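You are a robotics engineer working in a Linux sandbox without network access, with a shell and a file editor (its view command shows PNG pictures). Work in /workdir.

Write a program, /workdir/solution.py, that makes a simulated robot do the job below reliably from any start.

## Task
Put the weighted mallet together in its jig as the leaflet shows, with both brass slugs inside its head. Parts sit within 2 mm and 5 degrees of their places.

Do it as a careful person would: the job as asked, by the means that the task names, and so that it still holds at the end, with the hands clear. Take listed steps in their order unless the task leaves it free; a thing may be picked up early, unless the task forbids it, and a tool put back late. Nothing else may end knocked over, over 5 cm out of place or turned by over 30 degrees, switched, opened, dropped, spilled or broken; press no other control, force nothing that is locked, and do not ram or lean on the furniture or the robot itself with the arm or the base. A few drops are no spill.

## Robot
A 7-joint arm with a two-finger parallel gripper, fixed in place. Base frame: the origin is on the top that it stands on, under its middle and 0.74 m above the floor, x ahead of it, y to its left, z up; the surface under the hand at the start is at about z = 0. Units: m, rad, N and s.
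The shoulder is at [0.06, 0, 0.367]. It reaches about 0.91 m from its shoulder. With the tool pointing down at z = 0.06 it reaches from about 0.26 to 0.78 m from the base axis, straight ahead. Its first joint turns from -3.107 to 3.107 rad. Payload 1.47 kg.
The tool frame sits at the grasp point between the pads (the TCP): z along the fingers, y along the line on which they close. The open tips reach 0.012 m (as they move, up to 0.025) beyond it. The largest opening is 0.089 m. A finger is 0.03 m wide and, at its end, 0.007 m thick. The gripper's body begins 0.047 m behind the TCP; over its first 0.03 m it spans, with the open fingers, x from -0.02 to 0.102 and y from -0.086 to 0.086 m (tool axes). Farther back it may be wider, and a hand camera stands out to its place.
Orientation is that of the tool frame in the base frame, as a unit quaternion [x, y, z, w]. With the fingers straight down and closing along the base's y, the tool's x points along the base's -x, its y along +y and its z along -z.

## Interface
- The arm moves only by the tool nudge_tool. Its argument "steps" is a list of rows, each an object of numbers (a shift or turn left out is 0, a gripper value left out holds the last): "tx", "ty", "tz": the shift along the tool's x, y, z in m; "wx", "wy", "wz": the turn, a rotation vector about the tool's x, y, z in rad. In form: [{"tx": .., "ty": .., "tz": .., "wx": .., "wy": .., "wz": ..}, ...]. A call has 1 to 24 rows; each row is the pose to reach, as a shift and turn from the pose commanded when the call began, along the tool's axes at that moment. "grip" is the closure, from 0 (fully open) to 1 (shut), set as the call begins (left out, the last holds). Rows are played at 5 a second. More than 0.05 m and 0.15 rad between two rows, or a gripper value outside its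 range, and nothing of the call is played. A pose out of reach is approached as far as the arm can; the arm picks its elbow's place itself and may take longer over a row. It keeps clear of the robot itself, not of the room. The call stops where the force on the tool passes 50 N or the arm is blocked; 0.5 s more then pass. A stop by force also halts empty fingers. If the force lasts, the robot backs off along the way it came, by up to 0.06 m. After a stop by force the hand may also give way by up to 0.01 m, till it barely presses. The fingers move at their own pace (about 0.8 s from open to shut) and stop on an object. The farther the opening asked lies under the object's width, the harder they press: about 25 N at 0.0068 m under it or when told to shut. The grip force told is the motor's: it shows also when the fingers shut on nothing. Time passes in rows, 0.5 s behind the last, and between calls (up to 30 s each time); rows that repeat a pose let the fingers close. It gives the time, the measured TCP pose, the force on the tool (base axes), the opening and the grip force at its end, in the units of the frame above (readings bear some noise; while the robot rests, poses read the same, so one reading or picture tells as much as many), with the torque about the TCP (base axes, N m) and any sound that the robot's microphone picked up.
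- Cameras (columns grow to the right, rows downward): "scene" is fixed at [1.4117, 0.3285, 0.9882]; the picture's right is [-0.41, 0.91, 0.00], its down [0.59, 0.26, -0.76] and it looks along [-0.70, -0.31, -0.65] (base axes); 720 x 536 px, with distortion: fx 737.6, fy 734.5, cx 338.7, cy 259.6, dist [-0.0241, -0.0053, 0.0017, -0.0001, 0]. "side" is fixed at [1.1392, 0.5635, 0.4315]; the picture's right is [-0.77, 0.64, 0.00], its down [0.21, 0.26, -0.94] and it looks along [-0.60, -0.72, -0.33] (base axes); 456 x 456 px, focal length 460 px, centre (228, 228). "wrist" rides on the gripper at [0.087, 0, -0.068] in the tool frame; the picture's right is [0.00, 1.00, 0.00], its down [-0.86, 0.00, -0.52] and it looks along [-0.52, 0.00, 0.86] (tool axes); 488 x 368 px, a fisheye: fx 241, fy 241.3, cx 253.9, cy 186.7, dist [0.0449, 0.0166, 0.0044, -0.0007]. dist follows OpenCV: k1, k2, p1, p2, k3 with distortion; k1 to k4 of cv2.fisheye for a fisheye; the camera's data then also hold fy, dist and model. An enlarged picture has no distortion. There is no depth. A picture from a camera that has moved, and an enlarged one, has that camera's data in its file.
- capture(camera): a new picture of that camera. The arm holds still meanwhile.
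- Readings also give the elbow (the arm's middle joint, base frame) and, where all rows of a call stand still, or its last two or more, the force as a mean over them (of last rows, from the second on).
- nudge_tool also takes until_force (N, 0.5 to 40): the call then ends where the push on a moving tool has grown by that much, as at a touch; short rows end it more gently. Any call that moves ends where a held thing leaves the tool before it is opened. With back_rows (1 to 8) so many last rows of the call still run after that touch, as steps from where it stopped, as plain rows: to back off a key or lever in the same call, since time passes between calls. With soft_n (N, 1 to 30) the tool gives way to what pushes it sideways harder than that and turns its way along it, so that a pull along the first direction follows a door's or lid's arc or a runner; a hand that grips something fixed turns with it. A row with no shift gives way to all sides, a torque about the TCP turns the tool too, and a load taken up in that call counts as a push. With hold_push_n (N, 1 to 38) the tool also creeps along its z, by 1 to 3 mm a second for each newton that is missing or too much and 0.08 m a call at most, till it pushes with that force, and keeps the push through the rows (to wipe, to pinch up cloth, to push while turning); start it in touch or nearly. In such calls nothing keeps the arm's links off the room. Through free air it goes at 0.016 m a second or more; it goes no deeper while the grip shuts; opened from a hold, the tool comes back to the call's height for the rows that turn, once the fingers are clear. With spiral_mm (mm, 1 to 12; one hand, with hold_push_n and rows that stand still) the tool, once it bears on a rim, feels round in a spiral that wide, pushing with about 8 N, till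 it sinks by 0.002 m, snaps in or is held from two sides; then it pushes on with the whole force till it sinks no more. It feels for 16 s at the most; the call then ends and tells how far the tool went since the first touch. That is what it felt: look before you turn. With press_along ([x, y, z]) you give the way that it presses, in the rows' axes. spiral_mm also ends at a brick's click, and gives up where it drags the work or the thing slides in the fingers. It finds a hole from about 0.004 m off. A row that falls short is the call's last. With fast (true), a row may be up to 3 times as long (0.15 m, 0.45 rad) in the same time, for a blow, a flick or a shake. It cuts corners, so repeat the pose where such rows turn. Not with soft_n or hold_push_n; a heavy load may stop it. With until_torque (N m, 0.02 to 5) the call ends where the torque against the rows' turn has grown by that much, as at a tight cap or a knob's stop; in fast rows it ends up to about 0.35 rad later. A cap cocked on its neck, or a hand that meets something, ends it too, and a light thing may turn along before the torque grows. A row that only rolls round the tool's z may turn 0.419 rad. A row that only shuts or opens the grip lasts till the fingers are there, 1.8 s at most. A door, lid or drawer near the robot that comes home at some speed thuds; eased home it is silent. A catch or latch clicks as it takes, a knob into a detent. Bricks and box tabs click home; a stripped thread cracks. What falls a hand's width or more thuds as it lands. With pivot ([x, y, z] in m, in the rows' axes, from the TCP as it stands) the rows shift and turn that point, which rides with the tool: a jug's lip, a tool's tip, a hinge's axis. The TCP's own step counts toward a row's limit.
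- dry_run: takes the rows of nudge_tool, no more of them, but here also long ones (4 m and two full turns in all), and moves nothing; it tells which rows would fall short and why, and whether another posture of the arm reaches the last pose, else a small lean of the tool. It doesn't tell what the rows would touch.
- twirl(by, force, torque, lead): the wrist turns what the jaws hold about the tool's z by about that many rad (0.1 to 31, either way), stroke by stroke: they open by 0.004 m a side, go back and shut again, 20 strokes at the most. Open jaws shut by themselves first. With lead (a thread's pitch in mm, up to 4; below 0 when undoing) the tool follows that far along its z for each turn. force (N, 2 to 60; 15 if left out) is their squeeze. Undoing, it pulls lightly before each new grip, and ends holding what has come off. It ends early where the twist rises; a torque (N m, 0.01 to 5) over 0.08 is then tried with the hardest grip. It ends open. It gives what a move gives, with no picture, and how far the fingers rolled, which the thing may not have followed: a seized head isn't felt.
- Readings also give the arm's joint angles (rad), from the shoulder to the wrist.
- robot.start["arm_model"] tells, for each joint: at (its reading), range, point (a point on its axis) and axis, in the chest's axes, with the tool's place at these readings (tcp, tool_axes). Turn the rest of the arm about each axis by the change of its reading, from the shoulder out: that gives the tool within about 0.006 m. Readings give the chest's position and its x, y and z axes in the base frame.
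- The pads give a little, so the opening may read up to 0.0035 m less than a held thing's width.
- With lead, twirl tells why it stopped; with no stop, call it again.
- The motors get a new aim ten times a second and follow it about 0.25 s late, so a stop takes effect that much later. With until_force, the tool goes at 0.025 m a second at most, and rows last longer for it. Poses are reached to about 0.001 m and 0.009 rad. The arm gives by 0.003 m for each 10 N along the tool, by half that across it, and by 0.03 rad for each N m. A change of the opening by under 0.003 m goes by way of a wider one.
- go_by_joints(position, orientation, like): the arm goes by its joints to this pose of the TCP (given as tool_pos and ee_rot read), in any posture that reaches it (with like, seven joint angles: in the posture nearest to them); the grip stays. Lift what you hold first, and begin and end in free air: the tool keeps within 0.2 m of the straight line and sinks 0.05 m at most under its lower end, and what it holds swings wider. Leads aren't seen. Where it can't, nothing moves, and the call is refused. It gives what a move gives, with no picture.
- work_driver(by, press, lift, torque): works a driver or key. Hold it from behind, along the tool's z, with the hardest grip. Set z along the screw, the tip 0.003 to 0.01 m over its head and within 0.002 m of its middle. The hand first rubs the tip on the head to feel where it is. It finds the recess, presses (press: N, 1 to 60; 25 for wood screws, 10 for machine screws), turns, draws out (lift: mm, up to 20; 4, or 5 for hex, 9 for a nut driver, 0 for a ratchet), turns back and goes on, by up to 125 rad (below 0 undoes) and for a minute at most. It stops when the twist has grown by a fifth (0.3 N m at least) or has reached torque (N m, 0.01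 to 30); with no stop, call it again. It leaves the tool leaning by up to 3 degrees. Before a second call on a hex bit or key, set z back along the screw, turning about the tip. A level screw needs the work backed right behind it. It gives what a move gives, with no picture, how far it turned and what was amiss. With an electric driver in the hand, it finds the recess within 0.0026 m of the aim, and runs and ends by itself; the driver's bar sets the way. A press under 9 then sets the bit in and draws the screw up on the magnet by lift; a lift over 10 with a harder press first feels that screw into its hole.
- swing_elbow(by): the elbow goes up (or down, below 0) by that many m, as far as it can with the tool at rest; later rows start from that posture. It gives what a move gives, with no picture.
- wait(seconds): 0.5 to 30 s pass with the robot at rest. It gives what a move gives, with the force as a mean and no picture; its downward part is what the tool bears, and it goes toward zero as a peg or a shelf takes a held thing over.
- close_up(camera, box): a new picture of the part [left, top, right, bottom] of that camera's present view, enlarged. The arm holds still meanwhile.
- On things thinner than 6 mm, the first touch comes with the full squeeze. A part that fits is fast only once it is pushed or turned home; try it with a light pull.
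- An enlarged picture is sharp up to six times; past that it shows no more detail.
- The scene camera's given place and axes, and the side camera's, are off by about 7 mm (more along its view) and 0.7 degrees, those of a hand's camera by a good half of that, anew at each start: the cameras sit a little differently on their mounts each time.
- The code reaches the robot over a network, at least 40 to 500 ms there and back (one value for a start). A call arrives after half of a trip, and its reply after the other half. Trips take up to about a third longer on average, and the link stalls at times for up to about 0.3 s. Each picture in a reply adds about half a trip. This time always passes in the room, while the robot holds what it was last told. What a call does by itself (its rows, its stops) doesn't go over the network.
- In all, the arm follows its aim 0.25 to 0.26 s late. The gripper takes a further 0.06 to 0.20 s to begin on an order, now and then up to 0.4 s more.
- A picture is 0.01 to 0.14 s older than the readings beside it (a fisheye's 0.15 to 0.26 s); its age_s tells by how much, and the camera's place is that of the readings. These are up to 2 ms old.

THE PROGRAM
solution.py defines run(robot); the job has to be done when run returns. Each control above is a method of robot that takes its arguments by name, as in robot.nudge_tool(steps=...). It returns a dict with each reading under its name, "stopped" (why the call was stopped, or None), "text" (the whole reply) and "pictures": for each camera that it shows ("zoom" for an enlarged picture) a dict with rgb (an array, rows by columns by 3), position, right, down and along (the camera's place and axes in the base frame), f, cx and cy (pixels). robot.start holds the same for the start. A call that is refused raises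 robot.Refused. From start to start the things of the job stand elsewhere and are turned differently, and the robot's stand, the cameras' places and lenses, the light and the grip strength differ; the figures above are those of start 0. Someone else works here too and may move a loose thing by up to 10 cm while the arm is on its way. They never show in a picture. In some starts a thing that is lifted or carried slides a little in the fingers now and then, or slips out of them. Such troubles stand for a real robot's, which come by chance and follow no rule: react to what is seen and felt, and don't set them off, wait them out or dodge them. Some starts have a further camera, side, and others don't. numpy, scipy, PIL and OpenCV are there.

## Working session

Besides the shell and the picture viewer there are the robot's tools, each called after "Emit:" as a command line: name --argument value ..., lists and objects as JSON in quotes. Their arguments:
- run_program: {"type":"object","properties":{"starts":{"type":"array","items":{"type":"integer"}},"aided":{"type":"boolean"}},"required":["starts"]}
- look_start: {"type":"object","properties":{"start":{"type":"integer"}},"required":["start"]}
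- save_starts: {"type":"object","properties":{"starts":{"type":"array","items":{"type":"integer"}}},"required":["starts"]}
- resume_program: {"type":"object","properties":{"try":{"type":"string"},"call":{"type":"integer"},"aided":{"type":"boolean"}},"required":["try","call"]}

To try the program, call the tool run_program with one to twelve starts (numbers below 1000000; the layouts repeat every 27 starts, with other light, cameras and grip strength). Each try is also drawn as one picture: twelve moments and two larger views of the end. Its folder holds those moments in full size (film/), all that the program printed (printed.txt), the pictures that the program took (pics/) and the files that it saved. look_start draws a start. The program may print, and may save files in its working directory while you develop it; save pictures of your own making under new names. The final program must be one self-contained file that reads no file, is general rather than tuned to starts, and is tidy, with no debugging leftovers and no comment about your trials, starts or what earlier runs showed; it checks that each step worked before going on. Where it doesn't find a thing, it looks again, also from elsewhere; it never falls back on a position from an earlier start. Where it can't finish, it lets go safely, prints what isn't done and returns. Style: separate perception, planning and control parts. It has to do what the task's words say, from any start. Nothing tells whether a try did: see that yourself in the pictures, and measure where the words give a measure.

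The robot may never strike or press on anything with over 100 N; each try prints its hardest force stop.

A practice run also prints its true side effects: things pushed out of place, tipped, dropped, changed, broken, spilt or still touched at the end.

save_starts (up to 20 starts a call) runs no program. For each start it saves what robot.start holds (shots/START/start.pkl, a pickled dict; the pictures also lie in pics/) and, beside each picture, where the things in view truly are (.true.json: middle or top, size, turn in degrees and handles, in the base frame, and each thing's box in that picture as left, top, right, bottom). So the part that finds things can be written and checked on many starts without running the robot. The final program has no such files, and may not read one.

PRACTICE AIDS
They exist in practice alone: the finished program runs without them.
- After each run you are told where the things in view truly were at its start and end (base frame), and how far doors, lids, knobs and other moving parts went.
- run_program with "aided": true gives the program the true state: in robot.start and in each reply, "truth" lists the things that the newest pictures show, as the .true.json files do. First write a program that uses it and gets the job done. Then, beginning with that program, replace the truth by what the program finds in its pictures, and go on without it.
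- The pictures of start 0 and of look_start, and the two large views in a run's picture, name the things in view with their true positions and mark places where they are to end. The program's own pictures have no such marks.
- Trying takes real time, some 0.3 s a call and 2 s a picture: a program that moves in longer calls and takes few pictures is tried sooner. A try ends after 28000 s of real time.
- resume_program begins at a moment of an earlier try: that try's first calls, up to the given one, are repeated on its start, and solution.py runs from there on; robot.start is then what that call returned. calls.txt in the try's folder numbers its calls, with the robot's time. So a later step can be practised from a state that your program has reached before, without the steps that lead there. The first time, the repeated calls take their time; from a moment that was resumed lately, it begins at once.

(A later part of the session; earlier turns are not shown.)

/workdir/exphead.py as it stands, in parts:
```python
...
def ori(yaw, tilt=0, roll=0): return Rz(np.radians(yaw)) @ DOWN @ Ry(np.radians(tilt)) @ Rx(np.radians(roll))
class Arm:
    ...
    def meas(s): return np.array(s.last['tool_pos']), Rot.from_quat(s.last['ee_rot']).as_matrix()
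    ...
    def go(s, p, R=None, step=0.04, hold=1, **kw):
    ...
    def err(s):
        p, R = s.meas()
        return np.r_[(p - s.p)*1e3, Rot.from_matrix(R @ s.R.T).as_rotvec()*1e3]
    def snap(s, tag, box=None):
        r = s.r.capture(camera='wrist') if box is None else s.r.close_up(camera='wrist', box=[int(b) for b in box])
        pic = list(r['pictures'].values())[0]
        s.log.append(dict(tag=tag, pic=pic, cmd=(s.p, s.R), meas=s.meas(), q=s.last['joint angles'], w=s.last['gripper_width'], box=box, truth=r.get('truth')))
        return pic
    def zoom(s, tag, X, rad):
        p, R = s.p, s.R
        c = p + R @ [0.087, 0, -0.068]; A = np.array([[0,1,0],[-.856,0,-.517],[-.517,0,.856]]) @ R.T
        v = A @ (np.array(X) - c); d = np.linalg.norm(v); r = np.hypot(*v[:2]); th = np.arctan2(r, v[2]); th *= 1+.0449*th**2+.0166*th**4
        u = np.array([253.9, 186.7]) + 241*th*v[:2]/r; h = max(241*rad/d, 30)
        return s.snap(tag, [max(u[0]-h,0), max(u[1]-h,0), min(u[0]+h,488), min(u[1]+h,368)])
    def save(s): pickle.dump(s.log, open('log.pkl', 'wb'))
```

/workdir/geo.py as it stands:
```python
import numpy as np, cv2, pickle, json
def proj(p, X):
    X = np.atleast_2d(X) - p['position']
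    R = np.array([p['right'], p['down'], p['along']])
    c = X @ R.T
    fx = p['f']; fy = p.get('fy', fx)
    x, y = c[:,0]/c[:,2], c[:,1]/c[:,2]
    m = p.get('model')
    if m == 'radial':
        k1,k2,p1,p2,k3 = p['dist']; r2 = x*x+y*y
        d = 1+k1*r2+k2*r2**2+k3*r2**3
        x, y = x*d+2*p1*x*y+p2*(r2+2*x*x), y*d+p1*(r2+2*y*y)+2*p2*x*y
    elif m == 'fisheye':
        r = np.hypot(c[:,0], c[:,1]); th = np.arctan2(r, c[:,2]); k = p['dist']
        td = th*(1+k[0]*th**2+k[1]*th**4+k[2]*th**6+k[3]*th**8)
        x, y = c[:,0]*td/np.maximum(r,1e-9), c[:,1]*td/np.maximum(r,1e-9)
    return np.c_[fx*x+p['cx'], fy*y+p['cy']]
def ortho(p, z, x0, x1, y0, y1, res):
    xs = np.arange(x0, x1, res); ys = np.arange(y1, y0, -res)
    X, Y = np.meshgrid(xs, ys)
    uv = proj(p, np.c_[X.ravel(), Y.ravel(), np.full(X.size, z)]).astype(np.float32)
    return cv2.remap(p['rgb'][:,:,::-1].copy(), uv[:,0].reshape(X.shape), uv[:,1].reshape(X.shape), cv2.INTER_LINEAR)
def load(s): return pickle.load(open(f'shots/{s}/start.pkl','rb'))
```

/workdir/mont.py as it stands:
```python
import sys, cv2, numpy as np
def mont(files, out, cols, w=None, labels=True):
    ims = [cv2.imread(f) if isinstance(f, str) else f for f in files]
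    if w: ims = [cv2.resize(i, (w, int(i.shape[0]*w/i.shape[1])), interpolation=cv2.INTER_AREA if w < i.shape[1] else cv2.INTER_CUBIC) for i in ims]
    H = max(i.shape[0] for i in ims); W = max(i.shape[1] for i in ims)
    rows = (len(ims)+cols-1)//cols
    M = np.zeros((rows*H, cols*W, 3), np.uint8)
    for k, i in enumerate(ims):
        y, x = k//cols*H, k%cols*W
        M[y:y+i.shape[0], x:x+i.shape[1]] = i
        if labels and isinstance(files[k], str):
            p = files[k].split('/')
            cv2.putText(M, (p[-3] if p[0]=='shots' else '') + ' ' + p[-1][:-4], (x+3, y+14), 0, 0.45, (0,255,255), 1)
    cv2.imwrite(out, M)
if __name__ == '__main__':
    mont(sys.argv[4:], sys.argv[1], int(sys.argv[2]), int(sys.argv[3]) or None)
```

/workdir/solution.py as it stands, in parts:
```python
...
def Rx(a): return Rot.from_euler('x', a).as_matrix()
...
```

View /workdir/v/a.png

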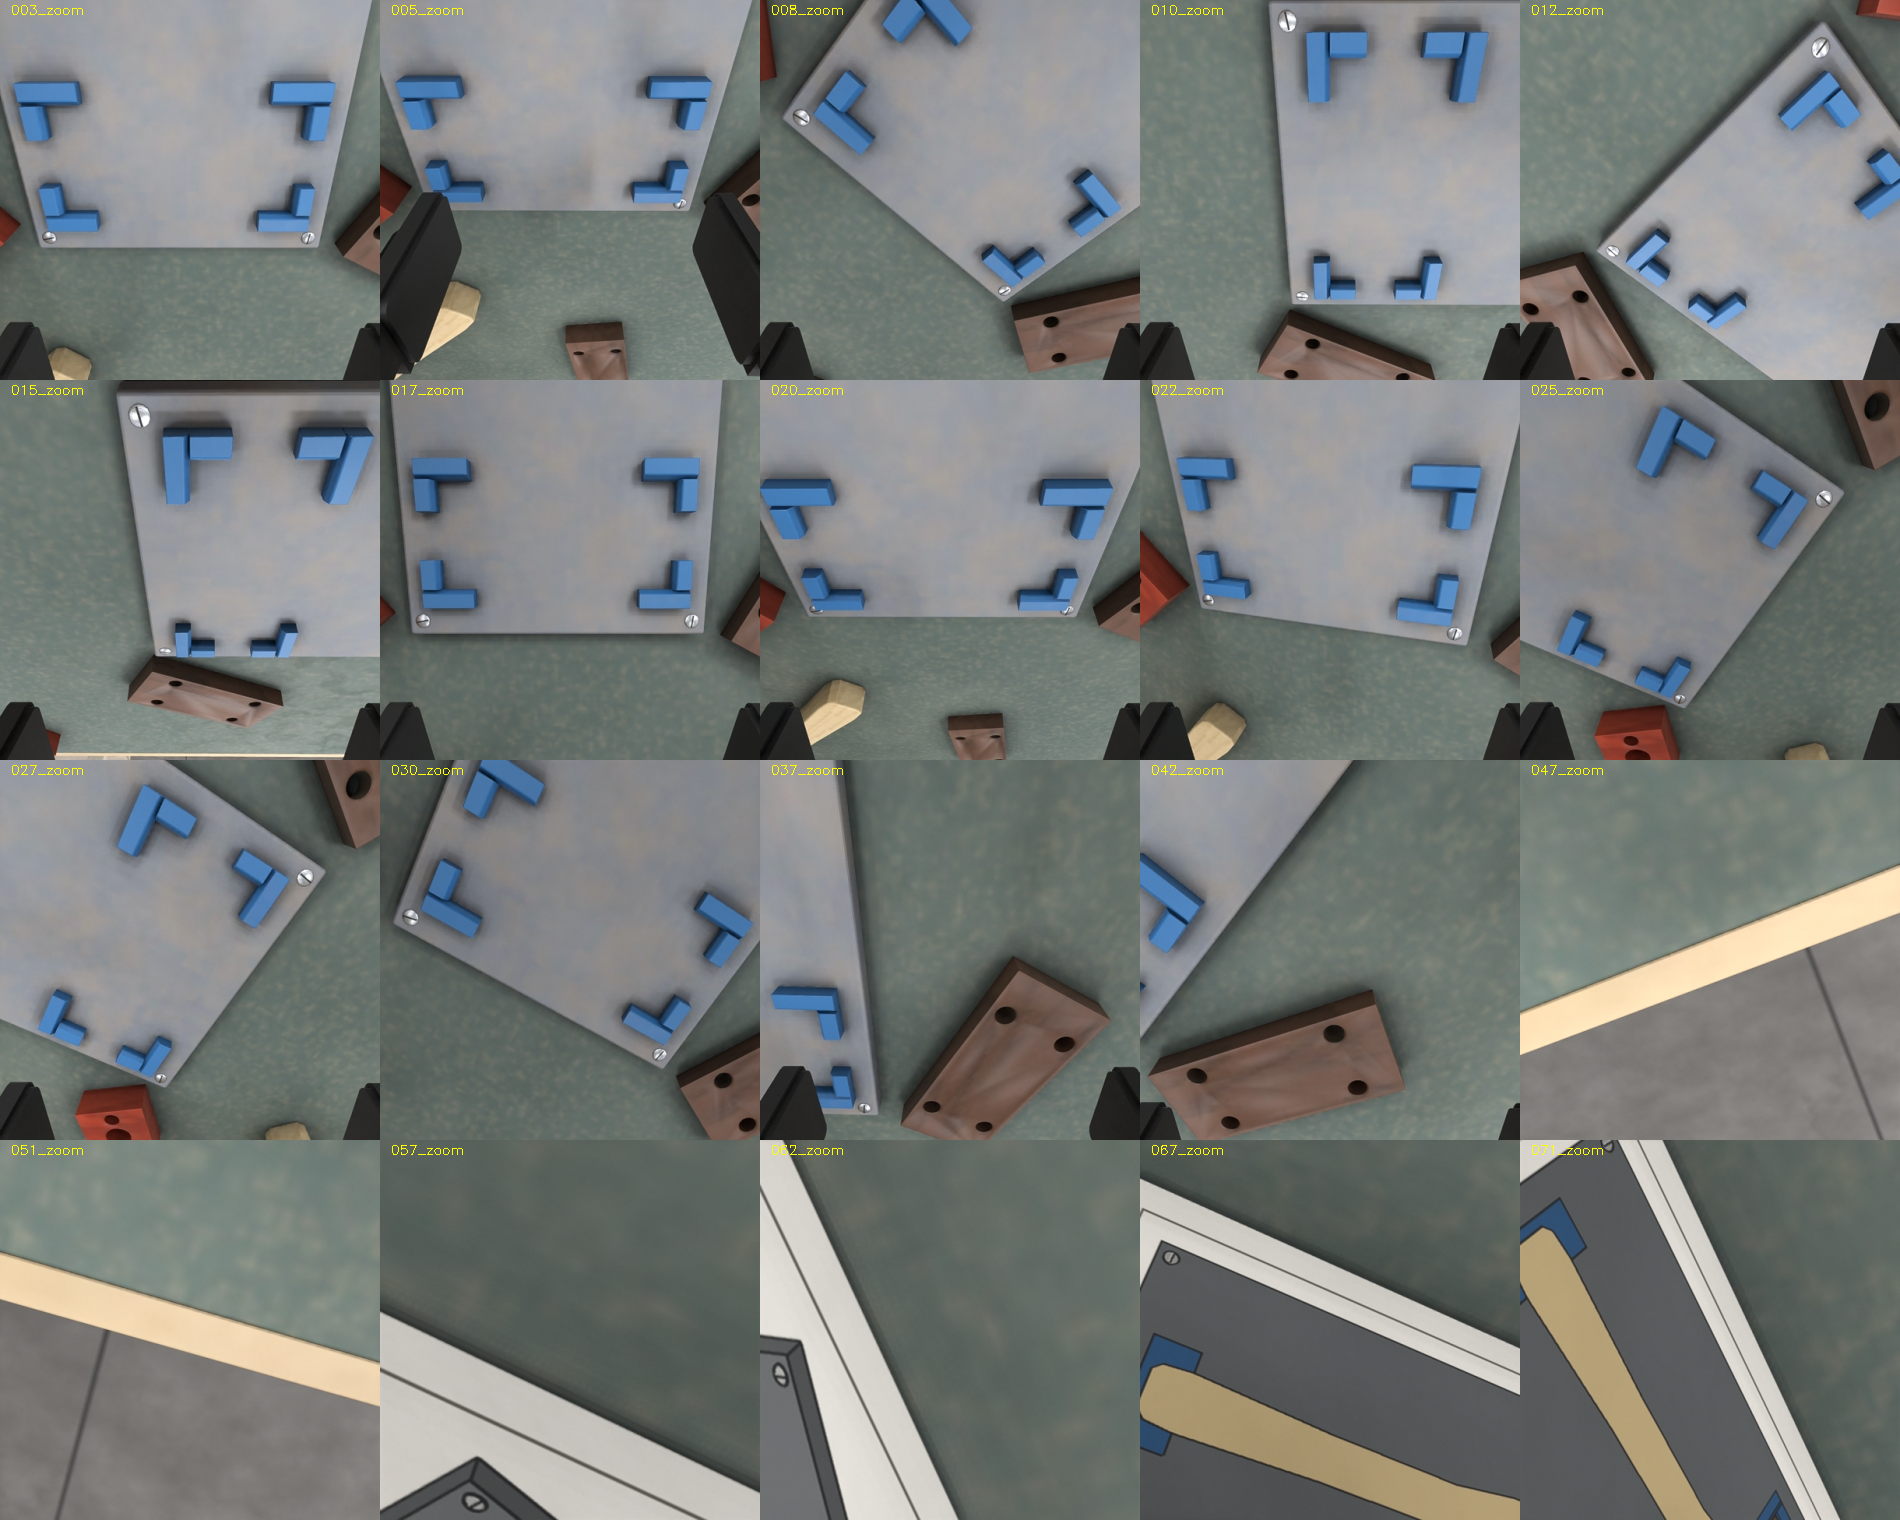

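```bash
cd /workdir
python3 - <<'EOF'
import pickle, numpy as np
from scipy.spatial.transform import Rotation as Rot
np.set_printoptions(precision=2, suppress=True, linewidth=200)
L = pickle.load(open('runs/004_start0/log.pkl','rb'))
for e in L[:10]:
    p = e['pic']; A = np.array([p['right'], p['down'], p['along']]).T
    out=[]
    for P, R in (e['cmd'], e['meas']):
        t = R.T @ (p['position']-P); B = R.T @ A
        out.append(np.r_[t*1e3, Rot.from_matrix(B @ np.array([[0,1,0],[-.856,0,-.517],[-.517,0,.856]])).as_rotvec()*1e3])
    print(e['tag'], out[0], out[1], p['f'], p['cx'], p['cy'], p['rgb'].shape, np.round(e['box']), p['age_s'])
EOF
cat runs/004_start0/calls.txt | sed -n 20,28p | cut -c1-200
```

```text
jig0 [ 86.2    0.6  -67.6   -0.84  -0.72  -1.22] [ 85.9    0.3  -67.6   -0.84  -0.72  -1.22] 451.1 244.8 309.7 (488, 488, 3) [143.  50. 364. 271.] 0.221
jig1 [ 86.2    0.9  -67.8   -0.99  -0.14  -0.7 ] [ 86.1    0.3  -67.1   -0.99  -0.14  -0.7 ] 367.9 244.7 162.1 (488, 488, 3) [127.  99. 380. 352.] 0.237
jig2 [ 85.84  -0.71 -67.    -2.21  -3.41  -1.11] [ 86.15  -0.19 -67.07  -0.37  -2.65  -0.62] 451.1 244.8 309.7 (488, 488, 3) [143.  50. 364. 271.] 0.219
jig3 [ 86.    -0.4  -67.2   -0.19  -0.81  -1.02] [ 86.2   -0.3  -67.3   -0.19  -0.81  -1.02] 451.1 244.8 309.7 (488, 488, 3) [143.  50. 364. 271.] 0.225
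jig4 [ 86.2   -1.34 -67.5    1.02   0.95  -3.1 ] [ 86.37  -0.59 -66.98   2.11  -1.66  -1.74] 451.1 244.8 309.7 (488, 488, 3) [143.  50. 364. 271.] 0.244
jig5 [ 86.41  -0.4  -67.14   1.46   0.84  -0.64] [ 86.73  -0.38 -67.18  -1.57  -1.42  -1.55] 451.1 244.8 309.7 (488, 488, 3) [143.  50. 364. 271.] 0.221
jig6 [ 85.97   0.3  -67.08  -3.12  -2.4   -3.94] [ 86.18   0.37 -67.26   0.47  -1.05  -1.28] 451.1 244.8 309.7 (488, 488, 3) [143.  50. 364. 271.] 0.235
jig7 [ 87.08   0.4  -67.92  -2.73  -0.19  -1.5 ] [ 86.57   0.2  -67.33  -0.41   0.44   0.12] 451.1 244.8 309.7 (488, 488, 3) [143.  50. 364. 271.] 0.244
jig8 [ 86.5    0.31 -67.78   2.42   1.37   0.89] [ 86.35   0.55 -67.14  -0.62  -0.87  -0.83] 451.1 244.8 309.7 (488, 488, 3) [143.  50. 364. 271.] 0.228
jig9 [ 87.53   0.19 -67.4    0.51   1.57  -3.22] [ 86.65   0.39 -67.35  -0.49  -0.17  -1.51] 451.1 244.8 309.7 (488, 488, 3) [143.  50. 364. 271.] 0.248
20 24.2 s nudge_tool
21 24.3 s close_up
22 26.0 s nudge_tool
23 26.1 s close_up
24 29.4 s nudge_tool
25 29.5 s close_up
26 31.2 s wait
27 31.3 s capture
28 32.4 s nudge_tool
```

```bash
cd /workdir && cat >> exphead.py <<'EOF'

def skew(a): return np.array([[0,-a[2],a[1]],[a[2],0,-a[0]],[-a[1],a[0],0]])
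class Kin:
    def __init__(s, st):
        m = st['arm_model']; c = np.array([0, 0, 0.367])
        s.q0 = np.array(m['at']); s.lo, s.hi = np.array(m['range']).T
        s.pt = np.array(m['point']) + c; ax = np.array(m['axis']); s.ax = ax/np.linalg.norm(ax, axis=1)[:,None]
        s.K = np.array([skew(a) for a in s.ax]); s.K2 = s.K @ s.K
        s.tcp = np.array(m['tcp']) + c; s.R0 = Rot.from_matrix(np.array(m['tool_axes']).T).as_matrix()
    def fk(s, q):
        q = np.atleast_2d(q); n = len(q); d = q - s.q0
        R = np.tile(np.eye(3), (n,1,1)); t = np.zeros((n,3)); P = np.empty((n,7,3)); A = np.empty((n,7,3))
        for j in range(7):
            P[:,j] = R @ s.pt[j] + t; A[:,j] = R @ s.ax[j]
            R = R @ (np.eye(3) + np.sin(d[:,j])[:,None,None]*s.K[j] + (1-np.cos(d[:,j]))[:,None,None]*s.K2[j])
            t = P[:,j] - R @ s.pt[j]
        return R @ s.tcp + t, R @ s.R0, P, A
    def ik(s, p, R, q, it=60):
        q = np.array(q, float)
        for i in range(it):
            x, Rt, P, A = s.fk(q)
            e = np.c_[p - x, 0.3*Rot.from_matrix(R @ Rt.transpose(0,2,1)).as_rotvec()]
            J = np.concatenate([np.cross(A, x[:,None]-P), 0.3*A], 2).transpose(0,2,1)
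            dq = (J.transpose(0,2,1) @ np.linalg.solve(J @ J.transpose(0,2,1) + 1e-4*np.eye(6), e[...,None]))[...,0]
            dq *= np.minimum(1, 0.4/np.maximum(np.abs(dq).max(1), 1e-9))[:,None]
            q = q + dq; q[:,6] = (q[:,6]+np.pi) % (2*np.pi) - np.pi
            q = np.clip(q, s.lo+0.15, s.hi-0.15)
        return q, np.linalg.norm(e, axis=1)
    def best(s, p, R):
        az = np.arctan2(p[1], p[0]-0.06)
        seeds = np.array([[az - 0.6*k, 0.2, k, 2.2, 0, 0.8, q7] for k in (0, -.3, .3, -.7, .7) for q7 in (-2, 0, 2)])
        q, e = s.ik(np.array(p), R, seeds)
        P = s.fk(q)[2]
        c = e*1000 - P[:,3,2] + 0.05*np.abs(q[:,2]) + 0.05*np.abs(q[:,4])
        i = np.argmin(c); return q[i], e[i]
def jgo(a, K, p, R):
    q, e = K.best(p, R)
    t = time.time(); t0 = a.last['time']
    a.last = a.r.go_by_joints(position=[float(v) for v in p], orientation=[float(v) for v in Rot.from_matrix(R).as_quat()], like=[float(v) for v in q])
    a.p, a.R = np.array(p, float), R
    print('jgo', np.array(p), 'ikerr %.4f' % e, 'dq', np.array(a.last['joint angles'])-q, 'err', a.err(), a.last['stopped'], 'dt %.1f real %.1f' % (a.last['time']-t0, time.time()-t))
EOF
cat exphead.py > solution.py; cat >> solution.py <<'EOF'
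def fixed(a, tag, cam, X, rad):
    p = a.r.start['pictures'][cam]
    v = np.array([p['right'], p['down'], p['along']]) @ (np.array(X) - p['position'])
    u = p['f']*v[:2]/v[2] + [p['cx'], p['cy']]; h = p['f']*rad/v[2]
    r = a.r.close_up(camera=cam, box=[int(max(u[0]-h,0)), int(max(u[1]-h,0)), int(u[0]+h), int(u[1]+h)])
    a.log.append(dict(tag=tag, pic=r['pictures']['zoom'], cmd=(a.p, a.R), meas=a.meas(), q=a.last['joint angles'], w=a.last['gripper_width']))
def run(robot):
    a = Arm(robot); K = Kin(robot.start)
    J = np.array([0.545, -0.165, 0.012])
    def look(tag, X, yaw, h, rad, off=-0.02, tilt=0):
        R = ori(yaw, tilt); p = np.array(X) + R @ [off, 0, -h]
        if a.p[2] < 0.2: a.go(np.r_[a.p[:2], 0.22])
        jgo(a, K, np.r_[p[:2], 0.22], R)
        a.go(p, R, hold=2); print(tag, 'err', a.err())
        a.zoom(tag, X, rad)
    for yaw in (0, 90, 180, -90):
        look('jig', J, yaw, 0.12, 0.1)
        a.go(a.p - [0, 0, 0.06], hold=2)
        for sy in (-1, 1):
            for sx in (-1, 1):
                X = J + [0.025*sx, 0.06*sy, 0]
                if (a.R.T @ (X - a.p))[0] > -0.02: a.zoom('stop', X, 0.03)
    look('rest', [0.33, -0.165, 0.02], 180, 0.1, 0.09)
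    look('rest', [0.33, -0.165, 0.02], 90, 0.1, 0.09)
    for name, X, yaw, rad, off in [('cheek', [0.536,-0.022,0.016], -28, .08, -0.02), ('core', [0.736,0.088,0.024], 37, .045, -0.02), ('slug', [0.302,-0.272,0.015], -90, .025, -0.02), ('dowel', [0.172,-0.246,0.04], -90, .04, -0.02)]:
        for dy, h in ((0, .06), (60, .07), (180 if name in ('core', 'cheek') else 100, .07)):
            look(name, X, yaw+dy, h, rad, off)
    H = np.array([0.789,-0.349,0.024]); d = np.array([np.cos(np.radians(140)), np.sin(np.radians(140)), 0])
    look('handle', H, 50, 0.18, 0.17, -0.04)
    look('handle', H + 0.1*d, 50, 0.1, 0.07, -0.04)
    look('handle', H, 50, 0.1, 0.07, -0.04)
    look('handle', H - 0.03*d, -40, 0.1, 0.15, 0)
    a.zoom('handle', H - 0.1*d, 0.06)
    a.go(np.r_[a.p[:2], 0.22])
    for yaw in (-40, 50):
        jgo(a, K, [0.62, 0.05, 0.12], ori(yaw))
        for g in (0, 0.85):
            a.go(a.p, grip=g, hold=6)
            fixed(a, 'hand', 'side', a.p + [0, 0, 0.1], 0.15)
            if yaw == -40: a.snap('fingers', [90, 150, 420, 368])
        a.go(a.p, grip=0, hold=6)
    for g in (0.2, 0.4, 0.6, 0.8, 0.9, 1.0):
        a.go(a.p, grip=g, hold=6); print(g, a.last['gripper_width'], a.last['grip_force'])
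        a.snap('fingers', [90, 150, 420, 368])
    a.go(a.p, grip=0, hold=6)
    jgo(a, K, [0.4, 0.1, 0.25], ori(180, -10)); a.snap('plate'); a.snap('plate', [60, 0, 420, 360])
    jgo(a, K, [0.38, -0.1, 0.3], ori(170, -10)); a.snap('plate'); a.snap('plate', [60, 0, 420, 360])
    a.save()
EOF
```

```text
(no output)
```

Emit:
run_program --starts '[0]'

```text
start 0: the program crashed; ended at 135 s after 89 calls; force stops 0; side effects: none; picture: runs/005_start0/film.png
truly, at the start (base frame, m): mallet cheek middle [0.536, -0.022, 0.008], turned 62.0 degrees; mallet cheek middle [0.807, -0.136, 0.008], turned 98.0 degrees; mallet core middle [0.736, 0.088, 0.012], turned -143.0 degrees; brass slug middle [0.176, 0.063, 0.012], turned 96.0 degrees; mallet core middle [0.563, -0.31, 0.012], turned -51.0 degrees; brass slug middle [0.302, -0.272, 0.012], turned 56.0 degrees; maple dowel middle [0.172, -0.246, 0.033], turned -180.0 degrees; maple dowel middle [0.13, -0.246, 0.033], turned -180.0 degrees; maple dowel middle [0.088, -0.246, 0.033], turned -180.0 degrees; maple dowel middle [0.046, -0.247, 0.033], turned -180.0 degrees; mallet handle middle [0.789, -0.349, 0.012], turned 140.0 degrees; mallet leaflet middle [0.424, -0.49, 0.133], turned -178.0 degrees
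truly, at the end (base frame, m): mallet cheek middle [0.536, -0.022, 0.008], turned 62.0 degrees; mallet cheek middle [0.807, -0.136, 0.008], turned 98.0 degrees; mallet core middle [0.736, 0.088, 0.012], turned -143.0 degrees; brass slug middle [0.176, 0.063, 0.012], turned 96.0 degrees; mallet core middle [0.563, -0.31, 0.012], turned -51.0 degrees; brass slug middle [0.216, -0.29, 0.012], turned 49.0 degrees; maple dowel middle [0.172, -0.246, 0.033], turned -180.0 degrees; maple dowel middle [0.13, -0.246, 0.033], turned -180.0 degrees; maple dowel middle [0.088, -0.246, 0.033], turned -180.0 degrees; maple dowel middle [0.046, -0.247, 0.033], turned -180.0 degrees; mallet handle middle [0.789, -0.349, 0.012], turned 140.0 degrees; dowel rack middle [0.109, -0.246, 0.011], turned -180.0 degrees; mallet leaflet middle [0.424, -0.49, 0.133], turned -178.0 degrees
3726]
jgo [ 0.302 -0.292  0.22 ] ikerr 0.0000 dq [ 0.0392 -0.0042 -0.0385  0.0022 -0.0091 -0.0005  0.0074] err [-0.4     0.4     0.5    -1.4144 -1.4144 -0.    ] None dt 3.0 real 0.9
slug err [-0.3     0.3     0.2    -1.4134  1.4134 -1.4134]
jgo [ 0.3193 -0.282   0.22  ] ikerr 0.0000 dq [-0.0531  0.0023  0.0534 -0.0016  0.0059  0.0028 -0.0059] err [-0.0205  0.     -0.1     2.9668  3.3457 -0.3111] None dt 6.7 real 3.3
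slug err [ 0.0795 -1.1     0.4     1.0354  3.8642  1.6209]
jgo [ 0.3217 -0.2685  0.22  ] ikerr 0.0000 dq [ 0.0629  0.0008 -0.0626 -0.0004 -0.0183  0.      0.0142] err [ 0.0038  0.227   0.     -2.3413  3.8109  1.7162] None dt 1.6 real 0.8
slug err [-0.7962  1.027   1.     -0.3487  3.9859 -2.2694]
jgo [ 0.172 -0.266  0.22 ] ikerr 0.0000 dq [ 0.066   0.0002 -0.0743  0.0005 -0.0423 -0.0013  0.0312] err [-0.4    -0.4    -0.3     0.     -5.6577 -2.8288] None dt 6.3 real 1.8
dowel err [ 0.1     0.3     0.      0.     -2.8289 -2.8289]
jgo [ 0.1893 -0.256   0.22  ] ikerr 0.0000 dq [-0.0061 -0.001   0.0066 -0.      0.0022  0.0035 -0.0053] err [ 0.0795  0.2     0.3    -1.4148  2.4505  3.5539] None dt 6.8 real 2.3
dowel err [0.4795 0.9    0.8    0.5175 1.9313 6.0001]
jgo [ 0.1917 -0.2425  0.22  ] ikerr 0.0000 dq [ 0.0022  0.0003 -0.003   0.002  -0.0057 -0.0038  0.0039] err [ 0.0038  0.027  -0.4    -2.1671  1.8185 -0.2764] None dt 1.7 real 0.6
dowel err [-0.5962  0.627  -0.1    -2.1673  1.8186 -2.2694]
Traceback (most recent call last):
  File "solution.py", line 115, in run
    look('handle', H, 50, 0.18, 0.17, -0.04)
    ~~~~^^^^^^^^^^^^^^^^^^^^^^^^^^^^^^^^^^^^
  File "solution.py", line 99, in look
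    jgo(a, K, np.r_[p[:2], 0.22], R)
    ~~~^^^^^^^^^^^^^^^^^^^^^^^^^^^^^
  File "solution.py", line 84, in jgo
    a.last = a.r.go_by_joints(position=[float(v) for v in p], orientation=[float(v) for v in Rot.from_matrix(R).as_quat()], like=[float(v) for v in q])
             ~~~~~~~~~~~~~~~~^^^^^^^^^^^^^^^^^^^^^^^^^^^^^^^^^^^^^^^^^^^^^^^^^^^^^^^^^^^^^^^^^^^^^^^^^^^^^^^^^^^^^^^^^^^^^^^^^^^^^^^^^^^^^^^^^^^^^^^^^^
Refused: it found no way there; nothing moved
```

```bash
cd /workdir && cut -c1-230 runs/005_start0/printed.txt | head -70; python3 - <<'EOF'
import pickle
from mont import mont
L = pickle.load(open('runs/005_start0/log.pkl','rb'))
print([(i,e['tag']) for i,e in enumerate(L)])
mont([e['pic']['rgb'][:,:,::-1] for e in L if e['tag'] in ('cheek','core','slug','dowel','handle','rest')], 'v/a.png', 5, 380)
mont([e['pic']['rgb'][:,:,::-1] for e in L if e['tag'] in ('hand','fingers','plate')], 'v/b.png', 4, 420)
EOF
```

```text
jgo [ 0.565 -0.165  0.22 ] ikerr 0.0000 dq [ 0.0237  0.0023 -0.023  -0.0021  0.0086  0.0041 -0.0045] err [-0.1  0.3 -0.3  0.   4.   0. ] None dt 1.1 real 0.5
jig err [-0.1  0.5  0.9  0.   0.   0. ]
jgo [ 0.545 -0.145  0.22 ] ikerr 0.0000 dq [-0.0137 -0.0009  0.0134  0.0015 -0.0044  0.0004  0.0008] err [-0.1 -0.5  0.6  0.   0.   0. ] None dt 2.6 real 1.0
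jig err [ 0.3  0.2 -0.1  0.   0.   0. ]
jgo [ 0.525 -0.165  0.22 ] ikerr 0.0000 dq [-0.0527  0.0001  0.0558  0.0012 -0.0154 -0.0009  0.009 ] err [-0.4  0.1 -0.1  0.   0.   4. ] None dt 2.7 real 0.9
jig err [-0.1  0.1  0.   0.   0.   2. ]
jgo [ 0.545 -0.185  0.22 ] ikerr 0.0000 dq [-0.0217 -0.0005  0.0225  0.0003 -0.0074  0.0016  0.005 ] err [-0.6     0.      0.2    -0.      2.8289 -0.    ] None dt 2.6 real 1.0
jig err [-0.8    -0.3     0.3    -0.      2.8289 -2.8289]
jgo [ 0.31  -0.165  0.22 ] ikerr 0.0000 dq [-0.0114 -0.0047  0.0132  0.0063  0.0083 -0.0031 -0.0071] err [-0.6  0.6 -0.5 -2.  -4.   0. ] None dt 2.4 real 1.0
rest err [-0.4 -0.4 -0.7 -2.  -2.   4. ]
jgo [ 0.33  -0.145  0.22 ] ikerr 0.0000 dq [-0.0061 -0.003   0.0069  0.0029  0.0049 -0.0035 -0.0049] err [ 0.      0.4     0.1    -0.     -2.8289  2.8289] None dt 2.7 real 0.9
rest err [-0.5     1.2    -0.1    -0.     -2.8289  2.8289]
jgo [ 0.5537 -0.0314  0.22  ] ikerr 0.0000 dq [-0.0304  0.0013  0.0347 -0.0007 -0.0148  0.0027  0.0148] err [-0.059   0.4894 -0.5    -3.8803  0.9675 -4.1749] None dt 5.1 real 2.1
cheek err [-0.259   0.0894  0.4    -3.8803  0.9675 -4.1749]
jgo [ 0.553  -0.0114  0.22  ] ikerr 0.0000 dq [ 0.0738  0.001  -0.0762  0.002   0.0238 -0.0026 -0.0229] err [ 0.039   0.1016 -0.2     0.5511 -1.9218  4.6846] None dt 6.8 real 2.0
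cheek err [-1.361   0.8016 -0.2     2.4728 -1.3707  4.6846]
jgo [ 0.5183 -0.0126  0.22  ] ikerr 0.0000 dq [-0.0126 -0.0023  0.0126  0.0028  0.0004 -0.0021 -0.0003] err [-0.141   0.1106  0.5     1.4561 -2.4233  2.1288] None dt 3.2 real 1.1
cheek err [-0.441   0.0106 -0.2     1.4571 -2.4251 -0.2947]
jgo [0.752 0.1   0.22 ] ikerr 0.0000 dq [ 0.0105 -0.004  -0.021   0.0104  0.0178 -0.0069 -0.0053] err [ 0.1273 -0.1363 -0.4    -1.2613 -2.5299 -1.0065] None dt 3.4 real 1.2
core err [-0.4727  0.8637  0.5    -0.6277 -4.4297 -0.3726]
jgo [0.7336 0.1079 0.22  ] ikerr 0.0000 dq [ 0.0047 -0.0006 -0.0068  0.0006  0.0068 -0.001  -0.0033] err [ 0.1374  0.0491  0.      1.4975 -1.3249 -0.5103] None dt 2.0 real 0.6
core err [-1.0626  0.0491  0.9     2.8226  0.1726 -3.3329]
jgo [0.72  0.076 0.22 ] ikerr 0.0000 dq [-0.009   0.0016  0.0114 -0.0033 -0.0088  0.0011  0.0017] err [ 0.3727 -0.1637 -0.1     1.8968  0.6347  1.5243] None dt 3.2 real 0.9
core err [-0.6273  0.0363  0.8     1.8974  0.6349 -0.3726]
jgo [ 0.302 -0.292  0.22 ] ikerr 0.0000 dq [ 0.0392 -0.0042 -0.0385  0.0022 -0.0091 -0.0005  0.0074] err [-0.4     0.4     0.5    -1.4144 -1.4144 -0.    ] None dt 3.0 real 0.9
slug err [-0.3     0.3     0.2    -1.4134  1.4134 -1.4134]
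jgo [ 0.3193 -0.282   0.22  ] ikerr 0.0000 dq [-0.0531  0.0023  0.0534 -0.0016  0.0059  0.0028 -0.0059] err [-0.0205  0.     -0.1     2.9668  3.3457 -0.3111] None dt 6.7 real 3.3
slug err [ 0.0795 -1.1     0.4     1.0354  3.8642  1.6209]
jgo [ 0.3217 -0.2685  0.22  ] ikerr 0.0000 dq [ 0.0629  0.0008 -0.0626 -0.0004 -0.0183  0.      0.0142] err [ 0.0038  0.227   0.     -2.3413  3.8109  1.7162] None dt 1.6 real 0.8
slug err [-0.7962  1.027   1.     -0.3487  3.9859 -2.2694]
jgo [ 0.172 -0.266  0.22 ] ikerr 0.0000 dq [ 0.066   0.0002 -0.0743  0.0005 -0.0423 -0.0013  0.0312] err [-0.4    -0.4    -0.3     0.     -5.6577 -2.8288] None dt 6.3 real 1.8
dowel err [ 0.1     0.3     0.      0.     -2.8289 -2.8289]
jgo [ 0.1893 -0.256   0.22  ] ikerr 0.0000 dq [-0.0061 -0.001   0.0066 -0.      0.0022  0.0035 -0.0053] err [ 0.0795  0.2     0.3    -1.4148  2.4505  3.5539] None dt 6.8 real 2.3
dowel err [0.4795 0.9    0.8    0.5175 1.9313 6.0001]
jgo [ 0.1917 -0.2425  0.22  ] ikerr 0.0000 dq [ 0.0022  0.0003 -0.003   0.002  -0.0057 -0.0038  0.0039] err [ 0.0038  0.027  -0.4    -2.1671  1.8185 -0.2764] None dt 1.7 real 0.6
dowel err [-0.5962  0.627  -0.1    -2.1673  1.8186 -2.2694]
Traceback (most recent call last):
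  File "solution.py", line 115, in run
    look('handle', H, 50, 0.18, 0.17, -0.04)
    ~~~~^^^^^^^^^^^^^^^^^^^^^^^^^^^^^^^^^^^^
  File "solution.py", line 99, in look
    jgo(a, K, np.r_[p[:2], 0.22], R)
    ~~~^^^^^^^^^^^^^^^^^^^^^^^^^^^^^
  File "solution.py", line 84, in jgo
    a.last = a.r.go_by_joints(position=[float(v) for v in p], orientation=[float(v) for v in Rot.from_matrix(R).as_quat()], like=[float(v) for v in q])
             ~~~~~~~~~~~~~~~~^^^^^^^^^^^^^^^^^^^^^^^^^^^^^^^^^^^^^^^^^^^^^^^^^^^^^^^^^^^^^^^^^^^^^^^^^^^^^^^^^^^^^^^^^^^^^^^^^^^^^^^^^^^^^^^^^^^^^^^^^^
Refused: it found no way there; nothing movedTraceback (most recent call last):
  File "<stdin>", line 3, in <module>
FileNotFoundError: [Errno 2] No such file or directory: 'runs/005_start0/log.pkl'
```

```bash
cd /workdir && python3 - <<'EOF'
s = open('solution.py').read()
i = s.index("    for yaw in (0, 90, 180, -90):"); j = s.index("    H = np.array")
s = s[:i] + s[j:]
s = s.replace("K = Kin(robot.start)", "K = Kin(robot.start if 'arm_model' in robot.start else MODEL)")
import pickle
m = pickle.load(open('shots/0/start.pkl','rb'))['arm_model']
s = s.replace("def run(", "MODEL = {'arm_model': %r}\ndef run(" % m)
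s = s.replace("""    look('handle', H, 50, 0.18, 0.17, -0.04)
    look('handle', H + 0.1*d, 50, 0.1, 0.07, -0.04)
    look('handle', H, 50, 0.1, 0.07, -0.04)
    look('handle', H - 0.03*d, -40, 0.1, 0.15, 0)
    a.zoom('handle', H - 0.1*d, 0.06)
""", """    look('handle', H + 0.03*d, -40, 0.13, 0.17, 0, -20)
    a.zoom('handle', H - 0.1*d, 0.06)
    look('handle', H + 0.1*d, 50, 0.1, 0.07, -0.04)
    a.go(a.p - 0.06*d + [0,0,0.02], a.R @ Rx(0.15)); a.zoom('handle', H, 0.16)
    a.go(a.p - 0.07*d - [0,0,0.03], a.R @ Rx(0.15)); a.zoom('handle', H - 0.1*d, 0.06)
    a.go(a.p + 0.13*d + [0,0,0.03])
""")
s = s.replace("    print('jgo'", "    0 and print('jgo'")
s = s.replace("def run(robot):\n    a = Arm(robot);", "def run(robot):\n    a = Arm(robot)\n    try: run2(robot, a)\n    finally: a.save()\ndef run2(robot, a):\n    pass;")
s = s.replace("p = a.r.start['pictures'][cam]", "p = a.r.capture(camera=cam)['pictures'][cam]")
open('solution.py','w').write(s)
EOF
tail -3 runs/005_start0/calls.txt
```

```text
86 133.3 s nudge_tool
87 133.4 s close_up
88 134.9 s nudge_tool
```

Emit:
resume_program --try "runs/005_start0" --call 2

```text
start 0: the program crashed; ended at 15 s after 7 calls; force stops 0; side effects: none; picture: runs/006_start0/film.png
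truly, at the start (base frame, m): mallet cheek middle [0.536, -0.022, 0.008], turned 62.0 degrees; mallet cheek middle [0.807, -0.136, 0.008], turned 98.0 degrees; mallet core middle [0.736, 0.088, 0.012], turned -143.0 degrees; brass slug middle [0.176, 0.063, 0.012], turned 96.0 degrees; mallet core middle [0.563, -0.31, 0.012], turned -51.0 degrees; brass slug middle [0.302, -0.272, 0.012], turned 56.0 degrees; maple dowel middle [0.172, -0.246, 0.033], turned -180.0 degrees; maple dowel middle [0.13, -0.246, 0.033], turned -180.0 degrees; maple dowel middle [0.088, -0.246, 0.033], turned -180.0 degrees; maple dowel middle [0.046, -0.247, 0.033], turned -180.0 degrees; mallet handle middle [0.789, -0.349, 0.012], turned 140.0 degrees; mallet leaflet middle [0.424, -0.49, 0.133], turned -178.0 degrees
truly, at the end (base frame, m): mallet cheek middle [0.536, -0.022, 0.008], turned 62.0 degrees; mallet cheek middle [0.807, -0.136, 0.008], turned 98.0 degrees; mallet core middle [0.736, 0.088, 0.012], turned -143.0 degrees; brass slug middle [0.176, 0.063, 0.012], turned 96.0 degrees; mallet core middle [0.563, -0.31, 0.012], turned -51.0 degrees; brass slug middle [0.302, -0.272, 0.012], turned 56.0 degrees; maple dowel middle [0.172, -0.246, 0.033], turned -180.0 degrees; maple dowel middle [0.13, -0.246, 0.033], turned -180.0 degrees; maple dowel middle [0.088, -0.246, 0.033], turned -180.0 degrees; maple dowel middle [0.046, -0.247, 0.033], turned -180.0 degrees; mallet handle middle [0.789, -0.349, 0.012], turned 140.0 degrees; mallet leaflet middle [0.424, -0.49, 0.133], turned -178.0 degrees
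handle err [ 0.2417  0.1364  0.04   -2.1976  1.0145 -4.8518]
Traceback (most recent call last):
  File "solution.py", line 96, in run
    try: run2(robot, a)
         ~~~~^^^^^^^^^^
  File "solution.py", line 110, in run2
    look('handle', H + 0.1*d, 50, 0.1, 0.07, -0.04)
    ~~~~^^^^^^^^^^^^^^^^^^^^^^^^^^^^^^^^^^^^^^^^^^^
  File "solution.py", line 104, in look
    jgo(a, K, np.r_[p[:2], 0.22], R)
    ~~~^^^^^^^^^^^^^^^^^^^^^^^^^^^^^
  File "solution.py", line 84, in jgo
    a.last = a.r.go_by_joints(position=[float(v) for v in p], orientation=[float(v) for v in Rot.from_matrix(R).as_quat()], like=[float(v) for v in q])
             ~~~~~~~~~~~~~~~~^^^^^^^^^^^^^^^^^^^^^^^^^^^^^^^^^^^^^^^^^^^^^^^^^^^^^^^^^^^^^^^^^^^^^^^^^^^^^^^^^^^^^^^^^^^^^^^^^^^^^^^^^^^^^^^^^^^^^^^^^^
Refused: it found no way there; nothing moved
```

```bash
cd /workdir && python3 - <<'EOF'
s = open('solution.py').read()
i = s.index("    look('handle', H + 0.1*d, 50"); j = s.index("    a.go(np.r_[a.p[:2], 0.22])\n    for yaw")
s = s[:i] + """    a.go(H + 0.1*d + [0, 0, 0.09], ori(-40, -20)); a.zoom('handle', H + 0.1*d, 0.06)
    a.go(H + 0.1*d + [0, 0, 0.09], ori(50, 0, 20) if (ori(50,0,20)[:,2] @ d) < 0 else ori(50,0,-20)); a.zoom('handle', H + 0.1*d, 0.06); a.zoom('handle', H, 0.15); a.zoom('handle', H-0.1*d, 0.06)
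    a.go(H + 0.07*d + [0, 0, 0.13], ori(140, 30)); a.zoom('handle', H, 0.15); a.zoom('handle', H-0.1*d, 0.06)
    a.go([0.6, -0.2, 0.2])
""" + s[j:]
open('solution.py','w').write(s)
EOF
```

```text
(no output)
```

Emit:
resume_program --try "runs/005_start0" --call 2

```text
start 0: the program ran to its end; ended at 69 s after 53 calls; force stops 0; side effects: none; picture: runs/007_start0/film.png
truly, at the start (base frame, m): mallet cheek middle [0.536, -0.022, 0.008], turned 62.0 degrees; mallet cheek middle [0.807, -0.136, 0.008], turned 98.0 degrees; mallet core middle [0.736, 0.088, 0.012], turned -143.0 degrees; brass slug middle [0.176, 0.063, 0.012], turned 96.0 degrees; mallet core middle [0.563, -0.31, 0.012], turned -51.0 degrees; brass slug middle [0.302, -0.272, 0.012], turned 56.0 degrees; maple dowel middle [0.172, -0.246, 0.033], turned -180.0 degrees; maple dowel middle [0.13, -0.246, 0.033], turned -180.0 degrees; maple dowel middle [0.088, -0.246, 0.033], turned -180.0 degrees; maple dowel middle [0.046, -0.247, 0.033], turned -180.0 degrees; mallet handle middle [0.789, -0.349, 0.012], turned 140.0 degrees; mallet leaflet middle [0.424, -0.49, 0.133], turned -178.0 degrees
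truly, at the end (base frame, m): mallet cheek middle [0.536, -0.022, 0.008], turned 62.0 degrees; mallet cheek middle [0.807, -0.136, 0.008], turned 98.0 degrees; mallet core middle [0.736, 0.088, 0.012], turned -143.0 degrees; brass slug middle [0.176, 0.063, 0.012], turned 96.0 degrees; mallet core middle [0.563, -0.31, 0.012], turned -51.0 degrees; brass slug middle [0.302, -0.272, 0.012], turned 56.0 degrees; maple dowel middle [0.172, -0.246, 0.033], turned -180.0 degrees; maple dowel middle [0.13, -0.246, 0.033], turned -180.0 degrees; maple dowel middle [0.088, -0.246, 0.033], turned -180.0 degrees; maple dowel middle [0.046, -0.247, 0.033], turned -180.0 degrees; mallet handle middle [0.789, -0.349, 0.012], turned 140.0 degrees; dowel rack middle [0.109, -0.246, 0.011], turned -180.0 degrees; mallet leaflet middle [0.424, -0.49, 0.133], turned -178.0 degrees
handle err [ 0.2417  0.1364  0.04   -2.1976  1.0145 -4.8518]
0.2 0.0706 0.1
0.4 0.0529 0.1
0.6 0.0361 0.0
0.8 0.0182 0.2
0.9 0.008 0.0
1.0 0.0001 20.8
```

```bash
cd /workdir && python3 - <<'EOF'
import pickle, glob
from mont import mont
L = pickle.load(open('runs/007_start0/log.pkl','rb'))
print([(i,e['tag']) for i,e in enumerate(L)])
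f = sorted(glob.glob('runs/005_start0/pics/*zoom.png')); print(len(f))
mont(f[-14:] + [e['pic']['rgb'][:,:,::-1] for e in L if e['tag'] in ('handle',)], 'v/a.png', 6, 320)
mont([e['pic']['rgb'][:,:,::-1] for e in L if e['tag'] in ('hand','fingers','plate')], 'v/b.png', 4, 400)
EOF
```

```text
[(0, 'handle'), (1, 'handle'), (2, 'handle'), (3, 'handle'), (4, 'handle'), (5, 'handle'), (6, 'handle'), (7, 'handle'), (8, 'hand'), (9, 'fingers'), (10, 'hand'), (11, 'fingers'), (12, 'hand'), (13, 'hand'), (14, 'fingers'), (15, 'fingers'), (16, 'fingers'), (17, 'fingers'), (18, 'fingers'), (19, 'fingers'), (20, 'plate'), (21, 'plate'), (22, 'plate'), (23, 'plate')]
30
```

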